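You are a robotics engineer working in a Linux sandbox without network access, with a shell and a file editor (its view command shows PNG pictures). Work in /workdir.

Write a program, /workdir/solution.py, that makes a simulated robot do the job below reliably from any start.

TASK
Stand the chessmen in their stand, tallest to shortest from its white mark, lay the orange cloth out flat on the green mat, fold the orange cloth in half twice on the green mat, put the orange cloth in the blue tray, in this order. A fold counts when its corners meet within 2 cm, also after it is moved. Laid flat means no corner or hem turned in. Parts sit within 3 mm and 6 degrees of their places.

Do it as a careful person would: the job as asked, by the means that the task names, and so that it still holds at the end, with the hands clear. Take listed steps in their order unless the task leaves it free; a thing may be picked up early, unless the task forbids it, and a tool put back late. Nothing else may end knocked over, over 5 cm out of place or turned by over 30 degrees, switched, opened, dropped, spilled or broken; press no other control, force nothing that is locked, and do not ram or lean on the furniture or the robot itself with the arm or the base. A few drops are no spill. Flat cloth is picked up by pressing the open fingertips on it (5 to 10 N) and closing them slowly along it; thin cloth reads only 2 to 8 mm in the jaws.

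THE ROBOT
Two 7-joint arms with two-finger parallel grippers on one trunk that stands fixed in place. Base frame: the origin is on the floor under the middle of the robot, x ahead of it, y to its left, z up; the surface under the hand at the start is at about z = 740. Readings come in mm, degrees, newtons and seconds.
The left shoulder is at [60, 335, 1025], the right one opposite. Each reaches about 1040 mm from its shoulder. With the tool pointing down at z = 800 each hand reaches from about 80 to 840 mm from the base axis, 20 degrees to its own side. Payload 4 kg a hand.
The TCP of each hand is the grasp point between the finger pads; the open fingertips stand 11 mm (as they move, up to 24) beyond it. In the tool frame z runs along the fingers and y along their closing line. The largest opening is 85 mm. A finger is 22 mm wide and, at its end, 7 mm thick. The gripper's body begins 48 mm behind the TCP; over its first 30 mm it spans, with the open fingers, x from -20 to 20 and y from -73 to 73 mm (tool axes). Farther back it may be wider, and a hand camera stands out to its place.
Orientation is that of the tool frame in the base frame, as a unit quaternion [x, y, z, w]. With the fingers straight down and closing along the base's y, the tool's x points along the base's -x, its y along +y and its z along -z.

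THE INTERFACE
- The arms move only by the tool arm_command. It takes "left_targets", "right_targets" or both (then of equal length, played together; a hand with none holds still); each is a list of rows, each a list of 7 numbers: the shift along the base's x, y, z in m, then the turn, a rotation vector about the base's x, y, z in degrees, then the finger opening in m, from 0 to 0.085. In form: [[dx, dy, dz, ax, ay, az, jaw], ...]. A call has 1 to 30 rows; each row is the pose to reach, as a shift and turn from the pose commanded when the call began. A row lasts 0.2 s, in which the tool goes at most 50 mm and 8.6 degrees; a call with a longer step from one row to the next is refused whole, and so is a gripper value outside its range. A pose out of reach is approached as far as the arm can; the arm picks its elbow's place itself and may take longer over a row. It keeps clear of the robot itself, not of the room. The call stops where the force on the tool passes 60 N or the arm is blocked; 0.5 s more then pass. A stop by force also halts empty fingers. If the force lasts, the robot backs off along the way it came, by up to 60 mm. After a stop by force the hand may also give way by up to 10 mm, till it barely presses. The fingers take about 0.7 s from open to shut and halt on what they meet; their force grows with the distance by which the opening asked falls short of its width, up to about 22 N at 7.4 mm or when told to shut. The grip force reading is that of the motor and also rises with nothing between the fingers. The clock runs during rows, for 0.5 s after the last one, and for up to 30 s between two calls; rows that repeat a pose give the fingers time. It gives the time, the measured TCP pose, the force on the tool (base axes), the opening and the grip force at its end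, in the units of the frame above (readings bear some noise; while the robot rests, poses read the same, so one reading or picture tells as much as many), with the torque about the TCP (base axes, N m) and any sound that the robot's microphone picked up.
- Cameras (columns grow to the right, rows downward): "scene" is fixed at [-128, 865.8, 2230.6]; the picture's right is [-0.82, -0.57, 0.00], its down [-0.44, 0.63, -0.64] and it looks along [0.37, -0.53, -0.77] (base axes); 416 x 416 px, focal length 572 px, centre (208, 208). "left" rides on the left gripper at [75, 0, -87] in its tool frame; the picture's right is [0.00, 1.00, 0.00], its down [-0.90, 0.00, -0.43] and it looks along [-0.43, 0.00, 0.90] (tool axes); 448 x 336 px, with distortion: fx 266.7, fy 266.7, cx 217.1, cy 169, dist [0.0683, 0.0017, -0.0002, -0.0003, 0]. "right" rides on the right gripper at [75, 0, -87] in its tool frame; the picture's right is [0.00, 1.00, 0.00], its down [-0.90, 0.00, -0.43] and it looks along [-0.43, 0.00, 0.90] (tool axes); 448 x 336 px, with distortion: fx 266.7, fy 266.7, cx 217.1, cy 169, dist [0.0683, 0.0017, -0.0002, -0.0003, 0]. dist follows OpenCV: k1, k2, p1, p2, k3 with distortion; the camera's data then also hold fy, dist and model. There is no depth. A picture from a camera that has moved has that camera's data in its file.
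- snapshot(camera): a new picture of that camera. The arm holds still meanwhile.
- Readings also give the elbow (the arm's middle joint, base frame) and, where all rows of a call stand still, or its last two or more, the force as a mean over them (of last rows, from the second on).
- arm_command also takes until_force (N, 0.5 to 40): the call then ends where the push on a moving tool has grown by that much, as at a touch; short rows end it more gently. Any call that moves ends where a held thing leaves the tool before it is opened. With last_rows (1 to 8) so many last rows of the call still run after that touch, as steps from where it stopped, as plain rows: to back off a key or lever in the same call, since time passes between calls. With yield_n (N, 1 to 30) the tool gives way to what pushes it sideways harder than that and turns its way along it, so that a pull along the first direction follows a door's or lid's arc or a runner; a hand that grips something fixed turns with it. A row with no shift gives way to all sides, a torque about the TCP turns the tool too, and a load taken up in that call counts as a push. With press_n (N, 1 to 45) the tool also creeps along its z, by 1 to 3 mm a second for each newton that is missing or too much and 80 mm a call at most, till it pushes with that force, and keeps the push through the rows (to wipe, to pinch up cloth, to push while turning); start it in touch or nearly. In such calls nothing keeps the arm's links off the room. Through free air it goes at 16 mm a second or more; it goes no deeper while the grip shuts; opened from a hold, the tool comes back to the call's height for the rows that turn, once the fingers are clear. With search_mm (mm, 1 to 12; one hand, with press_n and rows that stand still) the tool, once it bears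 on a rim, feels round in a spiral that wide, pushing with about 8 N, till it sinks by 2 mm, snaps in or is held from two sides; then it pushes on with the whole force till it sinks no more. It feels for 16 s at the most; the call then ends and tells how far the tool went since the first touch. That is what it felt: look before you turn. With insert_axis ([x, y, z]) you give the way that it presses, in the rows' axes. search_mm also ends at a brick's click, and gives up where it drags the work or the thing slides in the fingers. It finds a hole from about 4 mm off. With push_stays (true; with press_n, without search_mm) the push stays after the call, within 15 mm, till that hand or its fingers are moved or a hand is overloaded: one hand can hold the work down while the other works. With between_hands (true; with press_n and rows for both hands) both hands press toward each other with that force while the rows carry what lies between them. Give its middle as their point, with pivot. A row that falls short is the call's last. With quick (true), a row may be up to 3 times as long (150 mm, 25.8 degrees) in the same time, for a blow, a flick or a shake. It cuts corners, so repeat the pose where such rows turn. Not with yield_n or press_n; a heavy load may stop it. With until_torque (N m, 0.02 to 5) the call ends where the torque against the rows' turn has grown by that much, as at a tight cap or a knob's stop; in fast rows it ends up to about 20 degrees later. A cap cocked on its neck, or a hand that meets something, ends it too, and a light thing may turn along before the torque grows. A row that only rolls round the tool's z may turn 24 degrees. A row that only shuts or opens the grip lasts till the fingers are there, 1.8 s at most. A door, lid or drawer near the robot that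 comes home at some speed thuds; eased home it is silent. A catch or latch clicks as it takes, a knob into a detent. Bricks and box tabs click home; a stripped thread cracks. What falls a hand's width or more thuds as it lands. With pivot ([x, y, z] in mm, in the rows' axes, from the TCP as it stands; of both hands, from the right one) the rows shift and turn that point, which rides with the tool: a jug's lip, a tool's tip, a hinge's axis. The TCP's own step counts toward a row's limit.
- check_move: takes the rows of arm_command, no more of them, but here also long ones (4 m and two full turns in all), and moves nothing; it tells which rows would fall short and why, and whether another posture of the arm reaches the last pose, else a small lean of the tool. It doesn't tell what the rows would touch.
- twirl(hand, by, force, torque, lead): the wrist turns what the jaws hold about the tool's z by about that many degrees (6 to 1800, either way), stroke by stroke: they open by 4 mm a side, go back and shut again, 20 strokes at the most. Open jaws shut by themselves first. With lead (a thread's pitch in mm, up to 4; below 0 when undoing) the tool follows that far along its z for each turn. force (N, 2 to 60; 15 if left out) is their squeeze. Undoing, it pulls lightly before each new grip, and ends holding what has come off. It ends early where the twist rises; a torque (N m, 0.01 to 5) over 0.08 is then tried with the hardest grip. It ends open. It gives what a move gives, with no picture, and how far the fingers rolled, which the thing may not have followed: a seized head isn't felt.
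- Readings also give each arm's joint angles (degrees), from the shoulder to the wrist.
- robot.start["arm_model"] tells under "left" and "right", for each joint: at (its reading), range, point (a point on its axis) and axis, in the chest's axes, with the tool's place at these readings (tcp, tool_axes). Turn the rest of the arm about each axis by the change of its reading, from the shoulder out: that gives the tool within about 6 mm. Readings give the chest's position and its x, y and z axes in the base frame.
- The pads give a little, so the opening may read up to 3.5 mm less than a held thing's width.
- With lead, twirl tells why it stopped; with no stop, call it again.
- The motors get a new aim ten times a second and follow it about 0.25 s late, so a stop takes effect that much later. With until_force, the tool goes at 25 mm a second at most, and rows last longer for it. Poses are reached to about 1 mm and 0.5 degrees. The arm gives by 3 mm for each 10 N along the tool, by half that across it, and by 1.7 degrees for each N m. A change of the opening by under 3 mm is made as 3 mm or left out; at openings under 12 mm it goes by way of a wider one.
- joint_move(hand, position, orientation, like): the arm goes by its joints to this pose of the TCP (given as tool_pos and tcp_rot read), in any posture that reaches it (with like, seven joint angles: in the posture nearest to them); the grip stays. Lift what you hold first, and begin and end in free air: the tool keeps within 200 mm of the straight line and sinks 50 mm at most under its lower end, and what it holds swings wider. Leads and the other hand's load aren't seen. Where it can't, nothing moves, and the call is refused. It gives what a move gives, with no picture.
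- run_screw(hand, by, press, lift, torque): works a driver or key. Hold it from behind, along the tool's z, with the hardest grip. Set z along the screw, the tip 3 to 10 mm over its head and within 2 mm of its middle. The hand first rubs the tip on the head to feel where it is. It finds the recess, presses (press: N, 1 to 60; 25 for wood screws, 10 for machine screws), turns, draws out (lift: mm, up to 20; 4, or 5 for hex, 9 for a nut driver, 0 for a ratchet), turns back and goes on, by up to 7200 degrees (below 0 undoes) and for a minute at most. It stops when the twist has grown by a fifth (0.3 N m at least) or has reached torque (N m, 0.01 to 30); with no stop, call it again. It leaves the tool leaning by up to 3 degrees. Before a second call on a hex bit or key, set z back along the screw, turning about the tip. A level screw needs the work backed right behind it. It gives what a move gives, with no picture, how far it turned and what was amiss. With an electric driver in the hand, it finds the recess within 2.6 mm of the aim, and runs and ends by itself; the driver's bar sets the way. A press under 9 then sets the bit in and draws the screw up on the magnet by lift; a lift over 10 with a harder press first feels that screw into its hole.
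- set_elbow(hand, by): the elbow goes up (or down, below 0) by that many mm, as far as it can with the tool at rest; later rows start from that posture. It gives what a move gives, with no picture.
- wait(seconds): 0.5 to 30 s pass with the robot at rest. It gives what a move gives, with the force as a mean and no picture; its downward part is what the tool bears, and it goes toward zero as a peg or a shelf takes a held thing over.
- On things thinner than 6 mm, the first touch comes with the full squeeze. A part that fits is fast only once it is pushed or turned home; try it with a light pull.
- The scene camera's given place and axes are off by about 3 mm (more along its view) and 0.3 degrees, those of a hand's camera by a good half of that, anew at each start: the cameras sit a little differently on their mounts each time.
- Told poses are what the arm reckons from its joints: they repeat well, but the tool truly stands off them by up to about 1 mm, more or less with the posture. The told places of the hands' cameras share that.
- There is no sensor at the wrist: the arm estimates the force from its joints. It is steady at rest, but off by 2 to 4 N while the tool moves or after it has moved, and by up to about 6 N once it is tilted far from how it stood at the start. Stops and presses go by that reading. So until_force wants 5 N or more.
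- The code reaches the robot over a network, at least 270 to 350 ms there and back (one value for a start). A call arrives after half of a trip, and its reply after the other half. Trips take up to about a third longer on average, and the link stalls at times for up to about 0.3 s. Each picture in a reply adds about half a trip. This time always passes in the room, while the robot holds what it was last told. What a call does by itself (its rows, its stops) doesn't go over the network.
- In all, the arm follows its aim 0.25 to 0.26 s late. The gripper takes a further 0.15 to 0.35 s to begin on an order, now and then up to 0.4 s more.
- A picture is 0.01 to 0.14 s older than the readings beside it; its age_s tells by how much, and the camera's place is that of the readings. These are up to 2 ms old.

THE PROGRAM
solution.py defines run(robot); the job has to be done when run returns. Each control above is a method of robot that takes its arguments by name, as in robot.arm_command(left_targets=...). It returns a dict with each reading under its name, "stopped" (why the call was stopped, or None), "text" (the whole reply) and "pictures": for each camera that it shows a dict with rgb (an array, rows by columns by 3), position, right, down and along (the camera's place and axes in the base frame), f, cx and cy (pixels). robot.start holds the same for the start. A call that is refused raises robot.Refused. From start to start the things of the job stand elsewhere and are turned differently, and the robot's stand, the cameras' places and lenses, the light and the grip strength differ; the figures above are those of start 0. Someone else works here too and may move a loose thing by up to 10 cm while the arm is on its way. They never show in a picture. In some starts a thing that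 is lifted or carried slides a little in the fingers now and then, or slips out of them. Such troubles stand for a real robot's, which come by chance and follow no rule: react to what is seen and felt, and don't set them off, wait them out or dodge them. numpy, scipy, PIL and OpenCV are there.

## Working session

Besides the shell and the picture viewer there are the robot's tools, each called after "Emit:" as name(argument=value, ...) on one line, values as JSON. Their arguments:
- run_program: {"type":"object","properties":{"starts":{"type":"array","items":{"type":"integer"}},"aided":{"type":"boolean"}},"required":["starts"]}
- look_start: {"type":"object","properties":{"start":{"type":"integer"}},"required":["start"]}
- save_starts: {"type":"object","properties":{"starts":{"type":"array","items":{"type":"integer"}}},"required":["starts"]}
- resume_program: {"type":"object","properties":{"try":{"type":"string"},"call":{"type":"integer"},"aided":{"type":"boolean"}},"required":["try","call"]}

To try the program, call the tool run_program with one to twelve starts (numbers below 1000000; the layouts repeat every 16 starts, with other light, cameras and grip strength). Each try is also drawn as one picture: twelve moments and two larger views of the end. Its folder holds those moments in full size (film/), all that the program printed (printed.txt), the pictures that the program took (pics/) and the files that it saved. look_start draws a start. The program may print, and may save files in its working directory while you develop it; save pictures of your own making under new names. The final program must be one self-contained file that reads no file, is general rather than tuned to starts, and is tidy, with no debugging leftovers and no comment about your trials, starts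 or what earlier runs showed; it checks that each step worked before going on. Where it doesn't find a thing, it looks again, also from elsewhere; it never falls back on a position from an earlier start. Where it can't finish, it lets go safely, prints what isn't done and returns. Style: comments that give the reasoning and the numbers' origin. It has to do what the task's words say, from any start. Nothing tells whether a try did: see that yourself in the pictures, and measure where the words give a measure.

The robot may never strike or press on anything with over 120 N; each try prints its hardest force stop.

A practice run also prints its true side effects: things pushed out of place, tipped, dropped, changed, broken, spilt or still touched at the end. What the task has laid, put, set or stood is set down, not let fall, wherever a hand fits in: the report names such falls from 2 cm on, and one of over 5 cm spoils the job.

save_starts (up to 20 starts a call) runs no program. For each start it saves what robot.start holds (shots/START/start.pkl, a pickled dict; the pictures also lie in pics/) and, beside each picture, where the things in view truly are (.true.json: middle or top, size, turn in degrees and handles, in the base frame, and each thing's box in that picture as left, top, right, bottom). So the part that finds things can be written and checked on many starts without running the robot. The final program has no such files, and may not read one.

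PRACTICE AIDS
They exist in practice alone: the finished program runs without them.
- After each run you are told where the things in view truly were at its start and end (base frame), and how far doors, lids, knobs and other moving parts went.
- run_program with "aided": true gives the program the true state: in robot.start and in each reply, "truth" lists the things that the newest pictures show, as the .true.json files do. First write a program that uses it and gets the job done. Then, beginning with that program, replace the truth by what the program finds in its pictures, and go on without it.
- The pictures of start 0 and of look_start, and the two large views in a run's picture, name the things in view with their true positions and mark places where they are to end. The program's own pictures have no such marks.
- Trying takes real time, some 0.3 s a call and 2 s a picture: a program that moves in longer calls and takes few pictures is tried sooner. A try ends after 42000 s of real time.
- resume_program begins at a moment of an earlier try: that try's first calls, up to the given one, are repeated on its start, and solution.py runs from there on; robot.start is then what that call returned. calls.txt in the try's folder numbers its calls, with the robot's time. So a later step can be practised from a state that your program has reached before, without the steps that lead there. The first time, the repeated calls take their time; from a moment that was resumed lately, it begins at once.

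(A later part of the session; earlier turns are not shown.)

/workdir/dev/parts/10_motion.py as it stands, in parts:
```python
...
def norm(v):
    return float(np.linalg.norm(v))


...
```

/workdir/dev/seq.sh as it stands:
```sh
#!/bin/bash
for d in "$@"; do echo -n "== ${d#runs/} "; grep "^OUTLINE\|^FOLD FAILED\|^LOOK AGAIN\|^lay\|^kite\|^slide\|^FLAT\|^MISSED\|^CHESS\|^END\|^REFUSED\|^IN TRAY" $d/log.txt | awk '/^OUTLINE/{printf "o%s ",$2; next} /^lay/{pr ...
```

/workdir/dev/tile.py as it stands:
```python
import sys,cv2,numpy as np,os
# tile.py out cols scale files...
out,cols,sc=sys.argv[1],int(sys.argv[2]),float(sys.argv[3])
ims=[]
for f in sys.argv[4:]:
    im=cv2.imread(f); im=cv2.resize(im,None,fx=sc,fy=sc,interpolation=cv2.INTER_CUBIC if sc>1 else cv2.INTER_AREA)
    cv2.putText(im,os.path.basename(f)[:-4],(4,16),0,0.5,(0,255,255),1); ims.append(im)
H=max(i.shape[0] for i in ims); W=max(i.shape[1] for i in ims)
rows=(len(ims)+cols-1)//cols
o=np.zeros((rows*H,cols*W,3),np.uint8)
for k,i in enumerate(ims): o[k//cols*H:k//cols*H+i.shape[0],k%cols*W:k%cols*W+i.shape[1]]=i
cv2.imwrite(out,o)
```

Emit:
run_program(starts=[173,181,184,180,183,185,187,188,189,190,191,192])

```text
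start 173: the program ran to its end; ended at 1459 s after 629 calls; force stops 0; side effects: none; picture: runs/147_start173/film.png
truly, at the start (base frame, mm): walnut display stand middle [526.0, 282.0, 750.0], turned -90.0 degrees; brass king middle [452.0, 253.0, 780.0], turned -95.0 degrees; brass queen middle [369.0, 173.0, 775.0], turned -166.0 degrees; brass bishop middle [319.0, 184.0, 770.0], turned 99.0 degrees; brass rook middle [378.0, 296.0, 765.0], turned 82.0 degrees; brass pawn middle [384.0, 125.0, 761.0], turned -10.0 degrees; brass pawn middle [346.0, 224.0, 761.0], turned -69.0 degrees; orange cloth middle [657.0, -364.0, 759.0], its own corners [[540.0, -345.0, 741.0], [588.0, -419.0, 755.0], [703.0, -331.0, 770.0], [669.0, -264.0, 748.0]], 26% lying open; green mat top [462.0, -80.0, 744.0], turned 90.0 degrees; blue tray top [425.0, -435.0, 744.0], turned 82.0 degrees; blue tray middle [425.0, -435.0, 752.0], turned -98.0 degrees; chessmen leaflet middle [736.0, 220.0, 873.0], turned -90.0 degrees
truly, at the end (base frame, mm): walnut display stand middle [526.0, 282.0, 750.0], turned -90.0 degrees; brass king middle [526.0, 387.0, 792.0], turned -85.0 degrees; brass queen middle [526.0, 344.0, 787.0], turned -157.0 degrees; brass bishop middle [526.0, 303.0, 782.0], turned -156.0 degrees; brass rook middle [526.0, 261.0, 777.0], turned 107.0 degrees; brass pawn middle [527.0, 177.0, 773.0], turned 5.0 degrees; brass pawn middle [527.0, 219.0, 773.0], turned -57.0 degrees; orange cloth middle [423.0, -439.0, 748.0], its own corners [[368.0, -358.0, 751.0], [368.0, -359.0, 746.0], [365.0, -363.0, 745.0], [367.0, -363.0, 758.0]], 27% lying open; green mat top [462.0, -80.0, 744.0], turned 90.0 degrees; blue tray top [428.0, -439.0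, 744.0], turned 80.0 degrees; blue tray middle [428.0, -439.0, 752.0], turned -100.0 degrees
Looking again: stopped in row 3 (left hand): the held thing left the tool; the commanded pose is now the measured one.
Looking again: stopped in row 7 (left hand): the held thing left the tool; the commanded pose is now the measured one.
Looking again: stopped in row 6 (right hand): the held thing left the tool; the commanded pose is now the measured one.
Looking again: the arms would meet.
Looking again: the arms would meet.
All done.

start 181: the program ran to its end; ended at 791 s after 359 calls; force stops 0; side effects: none; picture: runs/147_start181/film.png
truly, at the start (base frame, mm): walnut display stand middle [575.0, 412.0, 750.0], turned 126.0 degrees; brass king middle [404.0, 340.0, 780.0], turned -64.0 degrees; brass queen middle [375.0, 219.0, 775.0], turned -119.0 degrees; brass bishop middle [447.0, 363.0, 770.0], turned 130.0 degrees; brass rook middle [355.0, 346.0, 765.0], turned -19.0 degrees; brass pawn middle [415.0, 408.0, 761.0], turned -140.0 degrees; brass pawn middle [353.0, 429.0, 761.0], turned 103.0 degrees; orange cloth middle [680.0, -333.0, 759.0], its own corners [[620.0, -261.0, 742.0], [585.0, -353.0, 752.0], [784.0, -364.0, 741.0], [721.0, -239.0, 741.0]], 33% lying open; green mat top [512.0, 20.0, 744.0], turned 90.0 degrees; blue tray top [443.0, -307.0, 744.0], turned 103.0 degrees; chessmen leaflet middle [786.0, 320.0, 873.0], turned -90.0 degrees; blue tray middle [443.0, -307.0, 752.0], turned -77.0 degrees
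truly, at the end (base frame, mm): walnut display stand middle [575.0, 412.0, 750.0], turned 126.0 degrees; brass king middle [637.0, 327.0, 792.0], turned -16.0 degrees; brass queen middle [612.0, 361.0, 787.0], turned -76.0 degrees; brass bishop middle [588.0, 395.0, 782.0], turned 172.0 degrees; brass rook middle [563.0, 429.0, 777.0], turned 29.0 degrees; brass pawn middle [538.0, 463.0, 773.0], turned -91.0 degrees; brass pawn middle [514.0, 498.0, 773.0], turned 150.0 degrees; orange cloth middle [440.0, -304.0, 748.0], its own corners [[363.0, -257.0, 745.0], [356.0, -254.0, 750.0], [355.0, -251.0, 748.0], [360.0, -251.0, 747.0]], 27% lying open; green mat top [512.0, 20.0, 744.0], turned 90.0 degrees; blue tray top [443.0, -307.0, 744.0], turned 103.0 degrees; blue tray middle [443.0, -307.0, 752.0], turned -77.0 degrees
All done.

start 184: the program ran to its end; ended at 802 s after 395 calls; force stops 0; side effects: none; picture: runs/147_start184/film.png
truly, at the start (base frame, mm): walnut display stand middle [565.0, 350.0, 750.0], turned -91.0 degrees; brass king middle [379.0, 285.0, 780.0], turned -96.0 degrees; brass queen middle [363.0, 244.0, 775.0], turned -61.0 degrees; brass bishop middle [420.0, 310.0, 770.0], turned 111.0 degrees; brass rook middle [359.0, 373.0, 765.0], turned 63.0 degrees; brass pawn middle [475.0, 353.0, 761.0], turned 70.0 degrees; brass pawn middle [467.0, 489.0, 761.0], turned 53.0 degrees; orange cloth middle [697.0, -311.0, 758.0], its own corners [[626.0, -257.0, 741.0], [607.0, -344.0, 754.0], [799.0, -300.0, 741.0], [676.0, -232.0, 744.0]], 28% lying open; green mat top [512.0, 20.0, 744.0], turned 90.0 degrees; blue tray top [438.0, -330.0, 744.0], turned 98.0 degrees; blue tray middle [438.0, -330.0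, 752.0], turned -82.0 degrees; chessmen leaflet middle [786.0, 320.0, 873.0], turned -90.0 degrees
truly, at the end (base frame, mm): walnut display stand middle [565.0, 350.0, 750.0], turned -91.0 degrees; brass king middle [568.0, 455.0, 792.0], turned -84.0 degrees; brass queen middle [567.0, 413.0, 787.0], turned -51.0 degrees; brass bishop middle [566.0, 371.0, 782.0], turned 119.0 degrees; brass rook middle [565.0, 329.0, 777.0], turned 70.0 degrees; brass pawn middle [564.0, 288.0, 773.0], turned 78.0 degrees; brass pawn middle [563.0, 246.0, 773.0], turned 57.0 degrees; orange cloth middle [437.0, -326.0, 748.0], its own corners [[363.0, -265.0, 749.0], [361.0, -269.0, 745.0], [359.0, -265.0, 746.0], [362.0, -264.0, 748.0]], 27% lying open; green mat top [512.0, 20.0, 744.0], turned 90.0 degrees; blue tray top [438.0, -330.0, 744.0], turned 98.0 degrees; blue tray middle [438.0, -330.0, 752.0], turned -82.0 degrees
Looking again: the cloth isn't where it was.
Looking again: there is no room beside the right hand.
All done.

start 180: the program ran to its end; ended at 1427 s after 658 calls; force stops 0; side effects: none; picture: runs/147_start180/film.png
truly, at the start (base frame, mm): walnut display stand middle [528.0, 311.0, 750.0], turned -90.0 degrees; brass king middle [463.0, 319.0, 780.0], turned -123.0 degrees; brass queen middle [442.0, 188.0, 775.0], turned 179.0 degrees; brass bishop middle [415.0, 465.0, 770.0], turned 173.0 degrees; brass rook middle [634.0, 236.0, 765.0], turned 156.0 degrees; brass pawn middle [340.0, 376.0, 761.0], turned -86.0 degrees; brass pawn middle [399.0, 210.0, 761.0], turned 177.0 degrees; orange cloth middle [715.0, -356.0, 758.0], its own corners [[630.0, -298.0, 755.0], [624.0, -395.0, 753.0], [807.0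, -354.0, 741.0], [764.0, -252.0, 741.0]], 32% lying open; green mat top [512.0, -30.0, 744.0], turned 90.0 degrees; blue tray top [466.0, -359.0, 744.0], turned 103.0 degrees; blue tray middle [466.0, -359.0, 752.0], turned -77.0 degrees; chessmen leaflet middle [786.0, 270.0, 873.0], turned -90.0 degrees
truly, at the end (base frame, mm): walnut display stand middle [528.0, 310.0, 750.0], turned -90.0 degrees; brass king middle [528.0, 415.0, 792.0], turned -112.0 degrees; brass queen middle [528.0, 373.0, 787.0], turned -170.0 degrees; brass bishop middle [528.0, 331.0, 782.0], turned -178.0 degrees; brass rook middle [529.0, 289.0, 777.0], turned 170.0 degrees; brass pawn middle [529.0, 205.0, 773.0], turned -73.0 degrees; brass pawn middle [529.0, 248.0, 773.0], turned -169.0 degrees; orange cloth middle [465.0, -353.0, 748.0], its own corners [[380.0, -299.0, 751.0], [389.0, -305.0, 761.0], [384.0, -305.0, 745.0], [382.0, -299.0, 749.0]], 27% lying open; green mat top [512.0, -30.0, 744.0], turned 90.0 degrees; blue tray top [466.0, -359.0, 744.0], turned 103.0 degrees; blue tray middle [466.0, -359.0, 752.0], turned -77.0 degrees; red tape gun middle [408.0, 747.0, 769.0], turned 5.0 degrees
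Looking again: stopped in row 7 (left hand): the held thing left the tool; the commanded pose is now the measured one.
Looking again: stopped in row 4 (right hand): the held thing left the tool; the commanded pose is now the measured one.
All done.

start 183: the program ran to its end; ended at 852 s after 379 calls; force stops 0; side effects: none; picture: runs/147_start183/film.png
truly, at the start (base frame, mm): walnut display stand middle [632.0, 274.0, 750.0], turned 83.0 degrees; brass king middle [460.0, 176.0, 780.0], turned -68.0 degrees; brass queen middle [510.0, 408.0, 775.0], turned -110.0 degrees; brass bishop middle [389.0, 122.0, 770.0], turned -43.0 degrees; brass rook middle [338.0, 299.0, 765.0], turned 0.0 degrees; brass pawn middle [520.0, 131.0, 761.0], turned -164.0 degrees; brass pawn middle [480.0, 282.0, 761.0], turned 21.0 degrees; orange cloth middle [754.0, -445.0, 756.0], its own corners [[665.0, -385.0, 741.0], [659.0, -484.0, 741.0], [867.0, -455.0, 741.0], [746.0, -358.0, 742.0]], 35% lying open; green mat top [512.0, -80.0, 744.0], turned 90.0 degrees; blue tray top [448.0, -380.0, 744.0], turned 88.0 degrees; blue tray middle [448.0, -380.0, 752.0], turned -92.0 degrees; chessmen leaflet middle [786.0, 220.0, 873.0], turned -90.0 degrees
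truly, at the end (base frame, mm): walnut display stand middle [632.0, 274.0, 750.0], turned 83.0 degrees; brass king middle [618.0, 170.0, 792.0], turned -67.0 degrees; brass queen middle [624.0, 212.0, 787.0], turned -107.0 degrees; brass bishop middle [629.0, 253.0, 782.0], turned -39.0 degrees; brass rook middle [634.0, 296.0, 777.0], turned 4.0 degrees; brass pawn middle [640.0, 337.0, 773.0], turned -160.0 degrees; brass pawn middle [645.0, 378.0, 773.0], turned 23.0 degrees; orange cloth middle [444.0, -375.0, 748.0], its own corners [[377.0, -302.0, 747.0], [378.0, -302.0, 749.0], [375.0, -310.0, 745.0], [379.0, -303.0, 745.0]], 26% lying open; green mat top [512.0, -80.0, 744.0], turned 90.0 degrees; blue tray top [448.0, -380.0, 744.0], turned 88.0 degrees; blue tray middle [448.0, -380.0, 752.0], turned -92.0 degrees; red tape gun middle [408.0, 697.0, 769.0], turned 5.0 degrees
Looking again: the cloth isn't where it was.
All done.

start 185: the program ran to its end; ended at 909 s after 411 calls; force stops 0; side effects: none; picture: runs/147_start185/film.png
truly, at the start (base frame, mm): walnut display stand middle [566.0, 415.0, 750.0], turned -94.0 degrees; brass king middle [338.0, 311.0, 780.0], turned -101.0 degrees; brass queen middle [385.0, 500.0, 775.0], turned 99.0 degrees; brass bishop middle [388.0, 269.0, 770.0], turned -131.0 degrees; brass rook middle [436.0, 280.0, 765.0], turned 137.0 degrees; brass pawn middle [430.0, 342.0, 761.0], turned -76.0 degrees; brass pawn middle [488.0, 267.0, 761.0], turned -26.0 degrees; orange cloth middle [705.0, -274.0, 758.0], its own corners [[673.0, -188.0, 741.0], [610.0, -253.0, 754.0], [790.0, -328.0, 741.0], [776.0, -210.0, 745.0]], 29% lying open; green mat top [512.0, 70.0, 744.0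], turned 90.0 degrees; blue tray top [437.0, -260.0, 744.0], turned 95.0 degrees; blue tray middle [437.0, -260.0, 752.0], turned -85.0 degrees; chessmen leaflet middle [786.0, 370.0, 873.0], turned -90.0 degrees
truly, at the end (base frame, mm): walnut display stand middle [566.0, 415.0, 750.0], turned -94.0 degrees; brass king middle [574.0, 520.0, 792.0], turned -96.0 degrees; brass queen middle [571.0, 478.0, 787.0], turned 108.0 degrees; brass bishop middle [568.0, 436.0, 782.0], turned -123.0 degrees; brass rook middle [565.0, 393.0, 777.0], turned 142.0 degrees; brass pawn middle [562.0, 352.0, 773.0], turned -69.0 degrees; brass pawn middle [559.0, 310.0, 773.0], turned -20.0 degrees; orange cloth middle [436.0, -253.0, 748.0], its own corners [[364.0, -196.0, 745.0], [366.0, -191.0, 762.0], [360.0, -188.0, 752.0], [362.0, -191.0, 750.0]], 27% lying open; green mat top [512.0, 70.0, 744.0], turned 90.0 degrees; blue tray top [437.0, -260.0, 744.0], turned 95.0 degrees; blue tray middle [437.0, -260.0, 752.0], turned -85.0 degrees
All done.

start 187: the program ran to its end; ended at 1102 s after 528 calls; force stops 0; side effects: none; picture: runs/147_start187/film.png
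truly, at the start (base frame, mm): walnut display stand middle [602.0, 321.0, 750.0], turned -92.0 degrees; brass king middle [528.0, 257.0, 780.0], turned -113.0 degrees; brass queen middle [675.0, 309.0, 775.0], turned 61.0 degrees; brass bishop middle [497.0, 357.0, 770.0], turned 107.0 degrees; brass rook middle [509.0, 404.0, 765.0], turned -150.0 degrees; brass pawn middle [488.0, 209.0, 761.0], turned 68.0 degrees; brass pawn middle [432.0, 379.0, 761.0], turned 122.0 degrees; orange cloth middle [775.0, -300.0, 757.0], its own corners [[711.0, -237.0, 744.0], [679.0, -324.0, 754.0], [867.0, -311.0, 741.0], [822.0, -199.0, 742.0]], 32% lying open; green mat top [562.0, -30.0, 744.0], turned 90.0 degrees; blue tray top [511.0, -360.0, 744.0], turned 94.0 degrees; blue tray middle [511.0, -360.0, 752.0], turned -86.0 degrees; chessmen leaflet middle [836.0, 270.0, 873.0], turned -90.0 degrees
truly, at the end (base frame, mm): walnut display stand middle [603.0, 321.0, 750.0], turned -92.0 degrees; brass king middle [607.0, 426.0, 792.0], turned -14.0 degrees; brass queen middle [605.0, 384.0, 787.0], turned 68.0 degrees; brass bishop middle [604.0, 342.0, 782.0], turned 118.0 degrees; brass rook middle [602.0, 300.0, 777.0], turned 118.0 degrees; brass pawn middle [601.0, 258.0, 773.0], turned 76.0 degrees; brass pawn middle [599.0, 216.0, 773.0], turned 128.0 degrees; orange cloth middle [506.0, -355.0, 748.0], its own corners [[431.0, -297.0, 745.0], [435.0, -301.0, 766.0], [425.0, -294.0, 748.0], [435.0, -292.0, 745.0]], 27% lying open; green mat top [562.0, -30.0, 744.0], turned 90.0 degrees; blue tray top [511.0, -360.0, 744.0], turned 94.0 degrees; blue tray middle [511.0, -360.0, 752.0], turned -86.0 degrees; red tape gun middle [458.0, 747.0, 769.0], turned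 5.0 degrees
Looking again: stopped in row 3 (left hand): the held thing left the tool; the commanded pose is now the measured one.
Looking again: stopped in row 3 (left hand): the held thing left the tool; the commanded pose is now the measured one.
All done.

start 188: the program ran to its end; ended at 772 s after 358 calls; force stops 0; side effects: none; picture: runs/147_start188/film.png
truly, at the start (base frame, mm): walnut display stand middle [620.0, 334.0, 750.0], turned 80.0 degrees; brass king middle [417.0, 270.0, 780.0], turned -74.0 degrees; brass queen middle [460.0, 439.0, 775.0], turned 49.0 degrees; brass bishop middle [423.0, 177.0, 770.0], turned 160.0 degrees; brass rook middle [510.0, 330.0, 765.0], turned 44.0 degrees; brass pawn middle [344.0, 212.0, 761.0], turned 3.0 degrees; brass pawn middle [513.0, 195.0, 761.0], turned -101.0 degrees; orange cloth middle [741.0, -383.0, 756.0], its own corners [[718.0, -296.0, 741.0], [638.0, -363.0, 741.0], [834.0, -431.0, 741.0], [763.0, -299.0, 743.0]], 31% lying open; green mat top [512.0, -30.0, 744.0], turned 90.0 degrees; blue tray top [436.0, -352.0, 744.0], turned 84.0 degrees; blue tray middle [436.0, -352.0, 752.0], turned -96.0 degrees; chessmen leaflet middle [786.0, 270.0, 873.0], turned -90.0 degrees
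truly, at the end (base frame, mm): walnut display stand middle [620.0, 334.0, 750.0], turned 80.0 degrees; brass pawn middle [631.0, 396.0, 773.0], turned 2.0 degrees; brass pawn middle [638.0, 437.0, 773.0], turned -99.0 degrees; orange cloth middle [437.0, -347.0, 748.0], its own corners [[381.0, -267.0, 755.0], [382.0, -265.0, 750.0], [378.0, -266.0, 747.0], [377.0, -276.0, 745.0]], 27% lying open; green mat top [512.0, -30.0, 744.0], turned 90.0 degrees; blue tray top [436.0, -352.0, 744.0], turned 84.0 degrees; blue tray middle [436.0, -352.0, 752.0], turned -96.0 degrees; red tape gun middle [408.0, 747.0, 769.0], turned 5.0 degrees
All done.

start 189: the program ran to its end; ended at 1060 s after 469 calls; force stops 0; side effects: none; picture: runs/147_start189/film.png
truly, at the start (base frame, mm): walnut display stand middle [526.0, 282.0, 750.0], turned -90.0 degrees; brass king middle [452.0, 253.0, 780.0], turned -95.0 degrees; brass queen middle [369.0, 173.0, 775.0], turned -166.0 degrees; brass bishop middle [319.0, 184.0, 770.0], turned 99.0 degrees; brass rook middle [377.0, 296.0, 765.0], turned 82.0 degrees; brass pawn middle [384.0, 125.0, 761.0], turned -10.0 degrees; brass pawn middle [346.0, 224.0, 761.0], turned -69.0 degrees; orange cloth middle [657.0, -364.0, 759.0], its own corners [[540.0, -345.0, 741.0], [588.0, -419.0, 755.0], [703.0, -331.0, 770.0], [669.0, -264.0, 748.0]], 26% lying open; green mat top [462.0, -80.0, 744.0], turned 90.0 degrees; blue tray top [425.0, -435.0, 744.0], turned 82.0 degrees; blue tray middle [425.0, -435.0, 752.0], turned -98.0 degrees; chessmen leaflet middle [736.0, 220.0, 873.0], turned -90.0 degrees
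truly, at the end (base frame, mm): walnut display stand middle [526.0, 282.0, 750.0], turned -90.0 degrees; brass queen middle [526.0, 345.0, 787.0], turned -157.0 degrees; brass bishop middle [526.0, 303.0, 782.0], turned 104.0 degrees; brass rook middle [526.0, 261.0, 777.0], turned 90.0 degrees; brass pawn middle [527.0, 219.0, 773.0], turned -1.0 degrees; brass pawn middle [527.0, 177.0, 773.0], turned -61.0 degrees; orange cloth middle [423.0, -437.0, 748.0], its own corners [[363.0, -367.0, 745.0], [363.0, -362.0, 747.0], [362.0, -360.0, 748.0], [367.0, -362.0, 761.0]], 26% lying open; green mat top [462.0, -80.0, 744.0], turned 90.0 degrees; blue tray top [429.0, -441.0, 744.0], turned 80.0 degrees; blue tray middle [429.0, -441.0, 752.0], turned -100.0 degrees; red tape gun middle [358.0, 697.0, 769.0], turned 5.0 degrees
All done.

start 190: the program ran to its end; ended at 719 s after 342 calls; force stops 0; side effects: none; picture: runs/147_start190/film.png
truly, at the start (base frame, mm): walnut display stand middle [583.0, 457.0, 750.0], turned 78.0 degrees; brass king middle [429.0, 284.0, 780.0], turned -89.0 degrees; brass queen middle [638.0, 286.0, 775.0], turned 62.0 degrees; brass bishop middle [485.0, 311.0, 770.0], turned -155.0 degrees; brass rook middle [464.0, 428.0, 765.0], turned -13.0 degrees; brass pawn middle [604.0, 217.0, 761.0], turned -40.0 degrees; brass pawn middle [437.0, 513.0, 761.0], turned 89.0 degrees; orange cloth middle [818.0, -307.0, 757.0], its own corners [[725.0, -247.0, 741.0], [720.0, -332.0, 758.0], [920.0, -340.0, 741.0], [826.0, -214.0, 744.0]], 32% lying open; green mat top [562.0, 20.0, 744.0], turned 90.0 degrees; blue tray top [508.0, -328.0, 744.0], turned 73.0 degrees; blue tray middle [508.0,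 -328.0, 752.0], turned -107.0 degrees; chessmen leaflet middle [836.0, 320.0, 873.0], turned -90.0 degrees
truly, at the end (base frame, mm): walnut display stand middle [583.0, 457.0, 750.0], turned 78.0 degrees; brass king middle [561.0, 355.0, 792.0], turned -89.0 degrees; brass queen middle [571.0, 396.0, 787.0], turned 58.0 degrees; brass bishop middle [579.0, 437.0, 782.0], turned -156.0 degrees; brass rook middle [588.0, 478.0, 777.0], turned -16.0 degrees; brass pawn middle [597.0, 519.0, 773.0], turned -44.0 degrees; brass pawn middle [605.0, 560.0, 773.0], turned 86.0 degrees; orange cloth middle [508.0, -326.0, 748.0], its own corners [[466.0, -239.0, 746.0], [466.0, -234.0, 747.0], [466.0, -239.0, 752.0], [464.0, -241.0, 745.0]], 27% lying open; green mat top [562.0, 20.0, 744.0], turned 90.0 degrees; blue tray top [508.0, -328.0, 744.0], turned 73.0 degrees; blue tray middle [508.0, -328.0, 752.0], turned -107.0 degrees
All done.

start 191: the program ran to its end; ended at 936 s after 408 calls; force stops 0; side effects: none; picture: runs/147_start191/film.png
truly, at the start (base frame, mm): walnut display stand middle [581.0, 255.0, 750.0], turned -86.0 degrees; brass king middle [513.0, 174.0, 780.0], turned -118.0 degrees; brass queen middle [508.0, 242.0, 775.0], turned 51.0 degrees; brass bishop middle [392.0, 238.0, 770.0], turned 110.0 degrees; brass rook middle [653.0, 248.0, 765.0], turned -158.0 degrees; brass pawn middle [641.0, 90.0, 761.0], turned 85.0 degrees; brass pawn middle [410.0, 285.0, 761.0], turned 20.0 degrees; orange cloth middle [749.0, -473.0, 758.0], its own corners [[706.0, -395.0, 745.0], [662.0, -476.0, 758.0], [847.0, -508.0, 741.0], [745.0, -390.0, 753.0]], 28% lying open; green mat top [562.0, -130.0, 744.0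], turned 90.0 degrees; blue tray top [511.0, -456.0, 744.0], turned 79.0 degrees; chessmen leaflet middle [836.0, 170.0, 873.0], turned -90.0 degrees; blue tray middle [511.0, -456.0, 752.0], turned -101.0 degrees
truly, at the end (base frame, mm): walnut display stand middle [581.0, 255.0, 750.0], turned -86.0 degrees; brass king middle [573.0, 360.0, 792.0], turned -106.0 degrees; brass queen middle [577.0, 317.0, 787.0], turned 66.0 degrees; brass bishop middle [580.0, 276.0, 782.0], turned 126.0 degrees; brass rook middle [583.0, 234.0, 777.0], turned -140.0 degrees; brass pawn middle [586.0, 191.0, 773.0], turned 102.0 degrees; brass pawn middle [589.0, 150.0, 773.0], turned 34.0 degrees; orange cloth middle [511.0, -452.0, 748.0], its own corners [[466.0, -369.0, 746.0], [464.0, -370.0, 745.0], [459.0, -369.0, 754.0], [461.0, -366.0, 749.0]], 27% lying open; blue tray top [511.0, -456.0, 744.0], turned 79.0 degrees; blue tray middle [511.0, -456.0, 752.0], turned -101.0 degrees; red tape gun middle [458.0, 647.0, 769.0], turned 5.0 degrees
All done.

start 192: the program ran to its end; ended at 1042 s after 493 calls; force stops 0; side effects: none; picture: runs/147_start192/film.png
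truly, at the start (base frame, mm): walnut display stand middle [554.0, 265.0, 750.0], turned -87.0 degrees; brass king middle [433.0, 175.0, 780.0], turned -81.0 degrees; brass queen middle [381.0, 147.0, 775.0], turned 129.0 degrees; brass bishop middle [622.0, 198.0, 770.0], turned -60.0 degrees; brass rook middle [492.0, 254.0, 765.0], turned 3.0 degrees; brass pawn middle [489.0, 160.0, 761.0], turned -56.0 degrees; brass pawn middle [449.0, 334.0, 761.0], turned 17.0 degrees; orange cloth middle [748.0, -397.0, 759.0], its own corners [[668.0, -360.0, 741.0], [669.0, -449.0, 754.0], [839.0, -386.0, 751.0], [753.0, -307.0, 746.0]], 31% lying open; green mat top [512.0, -80.0, 744.0], turned 90.0 degrees; blue tray top [482.0, -406.0, 744.0], turned 93.0 degrees; blue tray middle [482.0, -406.0, 752.0], turned -87.0 degrees; chessmen leaflet middle [786.0, 220.0, 873.0], turned -90.0 degrees
truly, at the end (base frame, mm): walnut display stand middle [554.0, 265.0, 750.0], turned -87.0 degrees; brass king middle [549.0, 370.0, 792.0], turned -69.0 degrees; brass queen middle [551.0, 329.0, 787.0], turned -100.0 degrees; brass bishop middle [553.0, 287.0, 782.0], turned -52.0 degrees; brass rook middle [556.0, 244.0, 777.0], turned 13.0 degrees; brass pawn middle [557.0, 203.0, 773.0], turned -44.0 degrees; brass pawn middle [560.0, 161.0, 773.0], turned -39.0 degrees; orange cloth middle [480.0, -401.0, 748.0], its own corners [[406.0, -334.0, 747.0], [414.0, -329.0, 748.0], [411.0, -332.0, 750.0], [408.0, -338.0, 745.0]], 27% lying open; blue tray top [482.0, -406.0, 744.0], turned 93.0 degrees; blue tray middle [482.0, -406.0, 752.0], turned -87.0 degrees; red tape gun middle [409.0, 697.0, 769.0], turned 5.0 degrees
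Looking again: stopped in row 3 (left hand): the held thing left the tool; the commanded pose is now the measured one.
Looking again: stopped in row 3 (left hand): the held thing left the tool; the commanded pose is now the measured one.
Looking again: stopped in row 4 (left hand): the held thing left the tool; the commanded pose is now the measured one.
All done.
```

```bash
cd /workdir && ls runs/147_start187 runs/147_start187/film && python3 - <<'E'
import numpy as np,itertools
C={173:[[368,-358,751],[368,-359,746],[365,-363,745],[367,-363,758]],181:[[363,-257,745],[356,-254,750],[355,-251,748],[360,-251,747]],184:[[363,-265,749],[361,-269,745],[359,-265,746],[362,-264,748]],180:[[380,-299,751],[389,-305,761],[384,-305,745],[382,-299,749]],183:[[377,-302,747],[378,-302,749],[375,-310,745],[379,-303,745]],185:[[364,-196,745],[366,-191,762],[360,-188,752],[362,-191,750]],187:[[431,-297,745],[435,-301,766],[425,-294,748],[435,-292,745]],188:[[381,-267,755],[382,-265,750],[378,-266,747],[377,-276,745]],189:[[363,-367,745],[363,-362,747],[362,-360,748],[367,-362,761]],190:[[466,-239,746],[466,-234,747],[466,-239,752],[464,-241,745]],191:[[466,-369,746],[464,-370,745],[459,-369,754],[461,-366,749]],192:[[406,-334,747],[414,-329,748],[411,-332,750],[408,-338,745]]}
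for s,c in C.items():
    c=np.array(c,float); print(s,'3D %.1f'%max(np.linalg.norm(a-b) for a,b in itertools.combinations(c,2)),'plan %.1f'%max(np.linalg.norm((a-b)[:2]) for a,b in itertools.combinations(c,2)),'top',c[:,2].max()-745)
E
bash dev/seq.sh runs/147_*; grep "^JUDGE\|^MAP" runs/147_start187/log.txt | cut -c1-120
```

```text
runs/147_start187:
calls.txt
film
film.png
log.txt
map_001_scan.jpg
map_001_scan.pkl
map_002_close.jpg
map_003_scan.jpg
map_003_scan.pkl
map_004_scan.jpg
map_004_scan.pkl
map_005_scan.jpg
map_005_scan.pkl
map_006_scan.jpg
map_006_scan.pkl
map_007_scan.jpg
map_007_scan.pkl
map_008_scan.jpg
map_008_scan.pkl
map_009_scan.jpg
map_009_scan.pkl
map_010_scan.jpg
map_010_scan.pkl
map_011_scan.jpg
map_011_scan.pkl
map_012_scan.jpg
map_012_scan.pkl
pics
printed.txt
solution.py

runs/147_start187/film:
00_0s.png
01_36s.png
02_86s.png
03_129s.png
04_180s.png
05_252s.png
06_391s.png
07_543s.png
08_669s.png
09_785s.png
10_971s.png
11_1102s.png
173 3D 13.2 plan 5.8 top 13.0
181 3D 10.4 plan 10.0 top 5.0
184 3D 6.0 plan 5.1 top 4.0
180 3D 16.8 plan 10.8 top 16.0
183 3D 9.4 plan 8.5 top 4.0
185 3D 17.8 plan 8.9 top 17.0
187 3D 22.8 plan 12.2 top 21.0
188 3D 14.0 plan 12.1 top 10.0
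189 3D 17.2 plan 7.1 top 16.0
190 3D 7.5 plan 7.3 top 7.0
191 3D 10.6 plan 7.0 top 9.0
192 3D 11.2 plan 10.8 top 5.0
== 147_start173 [LOOK AGAIN stopped in row 3 (left hand): the held thing left the tool; the ] [LOOK AGAIN stopped in row 7 (left hand): the held thing left the tool; the ] [CHESS 570.20] o0.25 [LOOK AGAIN stopped in row 6 (right hand): the held thing left the tool; the] o0.34 miss [LOOK AGAIN the arms would meet] o0.37 [LOOK AGAIN the arms would meet] o0.36 K o0.68 K miss o0.59 lay219 o0.94 sssso1.01 FLAT1188 [IN TRAY [-76.2 -82.8] [73.3 72.9] 0.61] [END 1459.10] 
== 147_start180 [LOOK AGAIN stopped in row 7 (left hand): the held thing left the tool; the ] [CHESS 287.10] o0.30 miss miss K o0.43 [LOOK AGAIN stopped in row 4 (right hand): the held thing left the tool; the] o0.20 K K o0.46 lay190 o0.95 lay198 o0.86 lay195 o0.93 sssso0.97 lay202 o0.95 sssso0.97 lay201 o0.98 sssso1.00 lay202 o0.99 sssso1.00 FLAT1178 [IN TRAY [-72.2 -73.8] [76.8 79.4] 0.13] [END 1427.20] 
== 147_start181 [CHESS 241.50] o0.31 K o0.54 lay216 o0.84 lay202 o0.99 sssso1.00 FLAT533 [IN TRAY [-75.2 -76. ] [74.5 79.8] 1.07] [END 790.60] 
== 147_start183 [CHESS 246.70] o0.34 [LOOK AGAIN the cloth isn't where it was] o0.34 K o0.68 lay200 o0.94 lay200 o1.00 sssso1.00 FLAT574 [IN TRAY [-74.7 -77.4] [74.8 78.6] 1.08] [END 852.30] 
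== 147_start184 [CHESS 226.80] o0.26 [LOOK AGAIN the cloth isn't where it was] o0.26 K [LOOK AGAIN there is no room beside the right hand] o0.22 K o0.42 lay211 o0.96 sssso0.98 FLAT558 [IN TRAY [-72.9 -76.6] [78.1 76.8] -0.31] [END 802.20] 
== 147_start185 [CHESS 233.20] o0.27 K o0.52 K o0.66 lay207 o0.92 lay189 o0.76 lay200 o0.98 sssso1.01 FLAT657 [IN TRAY [-73.2 -72.6] [76.8 79.7] -0.19] [END 908.90] 
== 147_start187 [LOOK AGAIN stopped in row 3 (left hand): the held thing left the tool; the ] [LOOK AGAIN stopped in row 3 (left hand): the held thing left the tool; the ] [CHESS 438.00] o0.31 K o0.69 lay202 o0.85 lay200 o0.99 sssso0.99 lay196 o0.98 sssso1.00 FLAT838 [IN TRAY [-82.7 -79.1] [75. 81.9] 3.84] [END 1102.20] 
== 147_start188 [CHESS 223.70] o0.31 K o0.59 lay199 o0.82 lay203 o0.99 sssso1.00 FLAT510 [IN TRAY [-73.7 -76.9] [82.1 82.6] -3.26] [END 771.70] 
== 147_start189 [CHESS 235.50] o0.25 K o0.47 K o0.47 K o0.52 lay226 o0.75 lay199 o0.89 lay199 o0.90 lay198 o0.96 sssso0.99 FLAT809 [IN TRAY [-80.7 -81.8] [77.1 80.4] 4.57] [END 1060.00] 
== 147_start190 [CHESS 221.50] o0.33 K o0.61 lay227 o0.98 sssso0.99 FLAT459 [IN TRAY [-73.2 -78. ] [77.7 79.2] -1.57] [END 719.00] 
== 147_start191 [CHESS 243.60] o0.28 K K o0.64 K o0.57 lay149 o0.89 lay200 o0.99 sssso1.00 FLAT674 [IN TRAY [-75.3 -78. ] [80.3 80.5] -2.49] [END 935.70] 
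== 147_start192 [LOOK AGAIN stopped in row 3 (left hand): the held thing left the tool; the ] [LOOK AGAIN stopped in row 3 (left hand): the held thing left the tool; the ] [LOOK AGAIN stopped in row 4 (left hand): the held thing left the tool; the ] [CHESS 532.70] o0.30 K o0.58 lay200 o0.98 sssso1.00 FLAT772 [IN TRAY [-74.6 -75.7] [78. 80.5] -1.55] [END 1041.70] 
MAP 1 scan t472 open 0.31 [[[819 -199] 0.99 F ] [[779 -255] 0.46  ] [[672 -315] 0.20  ] [[722 -332] 0.18  ]] | None
MAP 2 close t484 open 0.10 [[[820 -201] 0.99 F ] [[744 -242] 0.32  ] [[789 -258] 0.31  ]] | None
MAP 3 scan t526 open 0.58 [[[392 -90] 0.99 F ] [[657 28] 0.99 F ]] | None
MAP 4 scan t574 open 0.69 [[[437 112] 0.99 F ] [[459 -182] 0.99 F ] [[575 125] 0.35 F ] [[458 -179] 0.32 F ]] | None
MAP 5 scan t618 open 0.85 [[[413 92] 0.99 F ] [[477 -196] 0.99 F ] [[705 108] 0.99 F ]] | None
MAP 6 scan t662 open 0.99 [[[405 -173] 0.99 F ] [[414 122] 0.99 F ] [[702 -182] 0.99 F ]] | None
MAP 7 scan t731 open 0.99 [[[435 -147] 0.99 F ] [[445 150] 0.99 F ] [[733 -156] 0.99 F ]] | None
MAP 8 scan t771 open 0.98 [[[407 -182] 0.99 F ] [[706 -176] 0.99 F ] [[710 114] 0.99 F ]] | None
MAP 9 scan t839 open 1.00 [[[411 -185] 0.99 F ] [[412 114] 0.99 F ] [[707 116] 0.99 F ] [[710 -179] 0.99 F ]] | None
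MAP 10 scan t905 open 0.50 [[[446 -186] 0.99 F ] [[454 113] 0.93 F ]] | None
JUDGE [5.21 2.99] [148.2 298.8] -0.47 None
MAP 11 scan t1001 open 0.26 [[[420 55] 0.47 F ] [[429 51] 0.40  ]] | None
JUDGE [13.86] [153.8 154.2] -2.29 None
MAP 12 scan t1050 open 0.26 [[[422 -295] 0.67 F ] [[432 -299] 0.40  ]] | None
JUDGE [11.77] [153.6 153.2] 7.64 None
```

View /workdir/runs/147_start187/film.png

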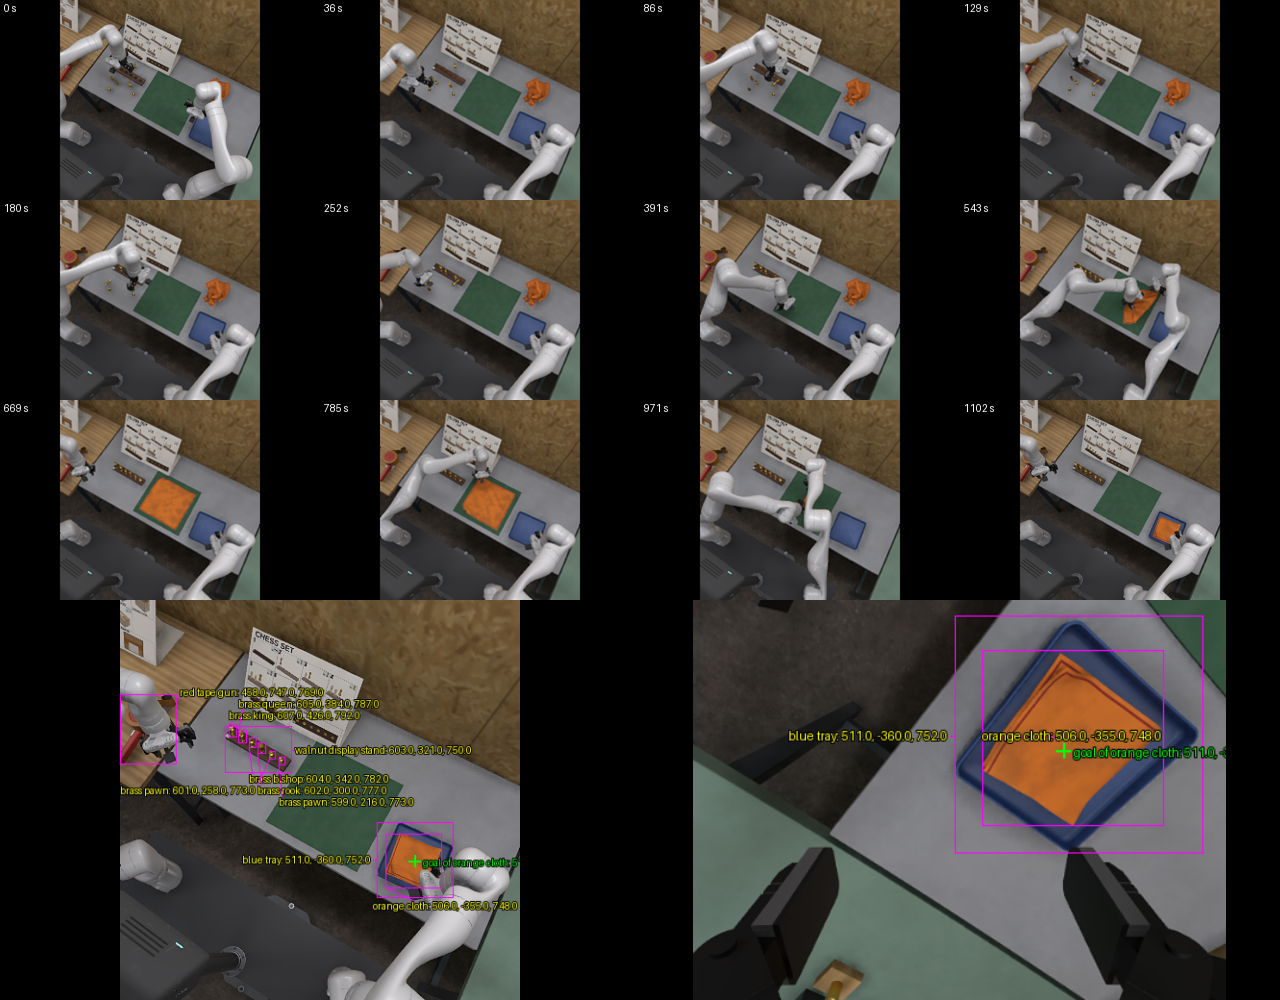

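```bash
cd /workdir && cat dev/parts/dbg2.py; cat dev/parts/r6.py; cat dev/callat.sh; for s in 187 185 180 189; do t=$(grep "^MAP" runs/147_start$s/log.txt | tail -1 | awk '{print substr($4,2)}'); echo $s $t; grep "^mat\|^tray" runs/147_start$s/log.txt; done; awk 'NR>=488 && NR<=502' runs/147_start187/calls.txt | cut -c1-120
```

```text
import re,pickle
np.set_printoptions(precision=1,suppress=True,linewidth=250)
LOGF=open('log.txt','w')
def fmt(v):
    if isinstance(v,(float,np.floating)): return '%.2f'%v
    if isinstance(v,(list,tuple)): return '['+' '.join(fmt(x) for x in v)+']'
    return re.sub(r'\s+',' ',str(v)).replace('[ ','[')
def LOG(*a): print(*[fmt(x) for x in a],file=LOGF,flush=True)
def NOTES(r):
    for l in r['text'].split('\n'):
        if not l.startswith(('left_','right_','chest','clock','taken')) and 'joints allow' not in l and 'as much as was asked' not in l: LOG('    >',l[:200])
def TRUE(a,tag,name,*v):
    r=a.read; h='left'
    t=[(np.array(x['centre']),x['tilt'] if 'brass' in x['name'] else x['yaw']) for x in r.get('truth',[]) if ('brass' in x['name'] and name in x['name']) or 'stand' in x['name']]
    LOG(tag,name,'t%.0f'%r['clock'],np.array(r[h+'_tool_pos']),'w%s'%r[h+'_width'],*v,'|',t)
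    NOTES(r)
def TCLOTH(a):
    t=[x for x in a.read.get('truth',[]) if 'cloth' in x['name']]
    return t[0] if t else None
def STATE(w,tag,*hands):
    r=w.at.read; c=TCLOTH(w.at)
    LOG('  ',tag,'t%.0f'%r['clock'],*[x for h in hands for x in (h[0],np.array(r[h+'_tool_pos']).round().astype(int),'y%.0f l%.0f'%(w.at.pose(h).yaw,norm(w.at.pose(h).lean)),'F',np.array(r[h+'_wrist_force']),'w%s'%r[h+'_width'])])
    NOTES(r)
NMAP=[0]
def MAP(w,m,tag,pictures=None):
    c=TCLOTH(w.at); cs=m.corners(); NMAP[0]+=1
    a=np.ascontiguousarray(m.rgb.copy())
    px=lambda p:tuple(int(round(v)) for v in (np.array(p[:2])-m.grid.low)[::-1])
    for k in cs:
        if k.score>0.3:
            for h in k.hems: cv2.line(a,px(k.tip),px(k.tip+h*22),(0,255,0) if k.free else (0,255,255),1)
            cv2.putText(a,'%.2f'%k.score,px(k.tip+[-4,4]),0,0.45,(255,255,255),1)
    T=np.array(c['own_corners']) if c else None
    for t in (T if c else []): cv2.circle(a,px(t),4,(255,0,255),1)
    cv2.putText(a,'%d %s t%.0f o%.2f'%(NMAP[0],tag,w.at.read['clock'],m.openness),(3,a.shape[0]-6),0,0.5,(255,255,0),1)
    cv2.imwrite('map_%03d_%s.jpg'%(NMAP[0],tag),np.clip(a,0,255).astype(np.uint8)[...,::-1],[1,90])
    if pictures: pickle.dump(dict(pics=[dict(p.__dict__,rgb=np.float16(p.rgb),soft=None,brass=None,free=np.uint8(p.free)) for p in pictures],low=m.grid.low,shape=m.cloth.shape,truth=c,mat=w.at.mat.middle),open('map_%03d_%s.pkl'%(NMAP[0],tag),'wb'))
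    LOG('MAP',NMAP[0],tag,'t%.0f'%w.at.read['clock'],'open',m.openness,[(k.tip.round().astype(int),k.score,'F' if k.free else '', ('e%.0f'%np.linalg.norm(T[:,:2]-k.tip,axis=1).min()) if c else '') for k in cs[:5]],'|',c and (T.round().astype(int),c['top_z'],c['lies_open']))
def TC(a,ref=None):
    c=TCLOTH(a)
    if not c: return None
    T=np.array(c['own_corners']); D=np.linalg.norm(T[:,None,:2]-T[None,:,:2],axis=-1)
    return (T.round().astype(int),"top",c["top_z"],"max",D.max(),"pairs",np.sort(D,1)[:,1].max())+(((T-T[np.argmin(T[:,2])]).round().astype(int),) if D.max()<60 else ())
def setup(robot):
    at=Station(robot); at.gains={h:np.array([1.15,1.2,1.25]) for h in HANDS}
    at.shoot('scene'); T=at.read['truth']
    get=lambda n,k:[t for t in T if n in t['name'] and k in t]
    mat=get('green mat','top')[0]['top'][:2]
    at.mat=Frame(mat,0.0); at.leaflet=Frame((mat[0]+178,mat[1]+300),0.0)
    pts=[leaflet_points(at.leaflet)]
    for t in get('stand','centre'):
        pts.append(Frame(t['centre'][:2],t['yaw']).out(np.moveaxis(np.mgrid[-130:131:10,-26:27:13,760:761],0,-1).reshape(-1,3)))
    for t in get('brass','centre'):
        pts.append(np.array([[t['centre'][0]+a,t['centre'][1]+b,z] for a in(-10,10) for b in(-10,10) for z in np.arange(760,2*t['centre'][2]-752,10)]))
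    w=ClothWork(at,np.concatenate([p for p in pts if len(p)]))
    tr=get('tray','centre'); w.tray=Frame(tr[0]['centre'][:2],wrap(tr[0]['yaw'],90.0)) if tr else Frame((mat[0]-60,mat[1]-340),0.0)
    LOG('setup',mat,w.tray.middle,w.tray.turn,len(w.fixed))
    at.go_home('left')
    at.move('right',in_reach('right',Pose((mat[0]-80,mat[1]-120,1040),0,jaw=at.jaw['right'])))
    at.gains={h:white_balance([at.shoot('right')]) for h in HANDS}
    return at,w
def TT(w,tag,hand=None):
    if 'truth' not in w.at.robot.start: return
    at=w.at; hand=hand or min(HANDS,key=lambda h:at.pose(h).p[2])
    at.shoot(hand); c=TCLOTH(at)
    if c is None: at.shoot('scene')
    LOG(tag,'c%d'%CALLS(at),at.width('left'),at.width('right'),TC(at))
def CALLS(at): return round(at.read['clock'])
def _shoot(self,hand):
    reply=self.robot.snapshot(camera=hand); self.read['truth']=reply.get('truth',[]); return reply['pictures'][hand]
Station.shoot=_shoot
def run(robot):
    at,w=setup(robot); f=Folding(w); T=np.array(TCLOTH(at)['centre'][:2])
    packet=f.look_at(Frame(T,0.0)); TT(w,'PACKET','right')
    _go=w.go
    def go(ways,**o):
        _go(ways,**o)
        if at.pose('right').tips[2]<760 and at.jaw['right']>0: SHOT(w,'go')
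    w.go=go
    _d=w.draw
    def draw(*a): _d(*a); SHOT(w,'drawn')
    w.draw=draw
    _tow=f.tow
    def tow(*a): SHOT(w,'bitten'); _tow(*a)
    f.tow=tow
    try: f.pack(packet); print('DONE')
    except LookAgain as why: print(why); LOG('FAILED',why)
NS=[0]
def SHOT(w,tag):
    at=w.at; NS[0]+=1
    cv2.imwrite('s%02d_%s.jpg'%(NS[0],tag),at.shoot('right')['rgb'][...,::-1]); 
    if TCLOTH(at) is None: at.shoot('scene')
    LOG('SHOT',NS[0],tag,at.pose('right').tips,at.width('right'),TC(at))
Folding.GAP=60.0
#!/bin/bash
# callat.sh rundir TAG [n]: the call at which the nth log line with that tag (FLAT or F1 map) happened
d=runs/$1; n=${2:-1}
t=$(grep "^FLAT" $d/log.txt | sed -n ${n}p | awk '{print $2}')
awk -v t=$t '$2<=t+0.01{c=$1} END{print "flat",c}' $d/calls.txt
t=$(awk -v n=$n '/^FLAT/{k++} k==n && /^MAP/{print $4; exit}' $d/log.txt | tr -d t)
awk -v t=$t '$2<=t+0.6{c=$1} END{print "half",c}' $d/calls.txt
187 1050
mat [[559.5 -30. ] -0.20] leaflet [[740. 272.] 0.00]
tray [510.5 -360. ] 3.80
185 854
mat [[510. 69.5] 0.00] leaflet [[688. 372.] 0.00]
tray [436.5 -259. ] 5.20
180 1379
mat [[512. -29.] 0.00] leaflet [[692. 272.] 0.00]
tray [467. -358.] 13.00
189 1008
mat [[461.5 -80. ] 0.40] leaflet [[636. 224.] 0.00]
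tray [430. -442.] -9.60
488 1004.9 s snapshot
489 1010.3 s arm_command
490 1012.0 s arm_command
491 1014.0 s arm_command
492 1015.4 s arm_command
493 1017.6 s arm_command
494 1020.1 s arm_command
495 1027.3 s arm_command
496 1030.9 s arm_command
497 1036.2 s arm_command
498 1037.2 s arm_command
499 1040.0 s arm_command
500 1041.0 s arm_command
501 1046.3 s arm_command
502 1047.7 s arm_command
```

```bash
cd /workdir && python3 dev/tile.py /tmp/t.png 4 1.0 runs/147_start187/map_0{05,06,07,08,09,10,11,12}_scan.jpg
```

```text
(no output)
```

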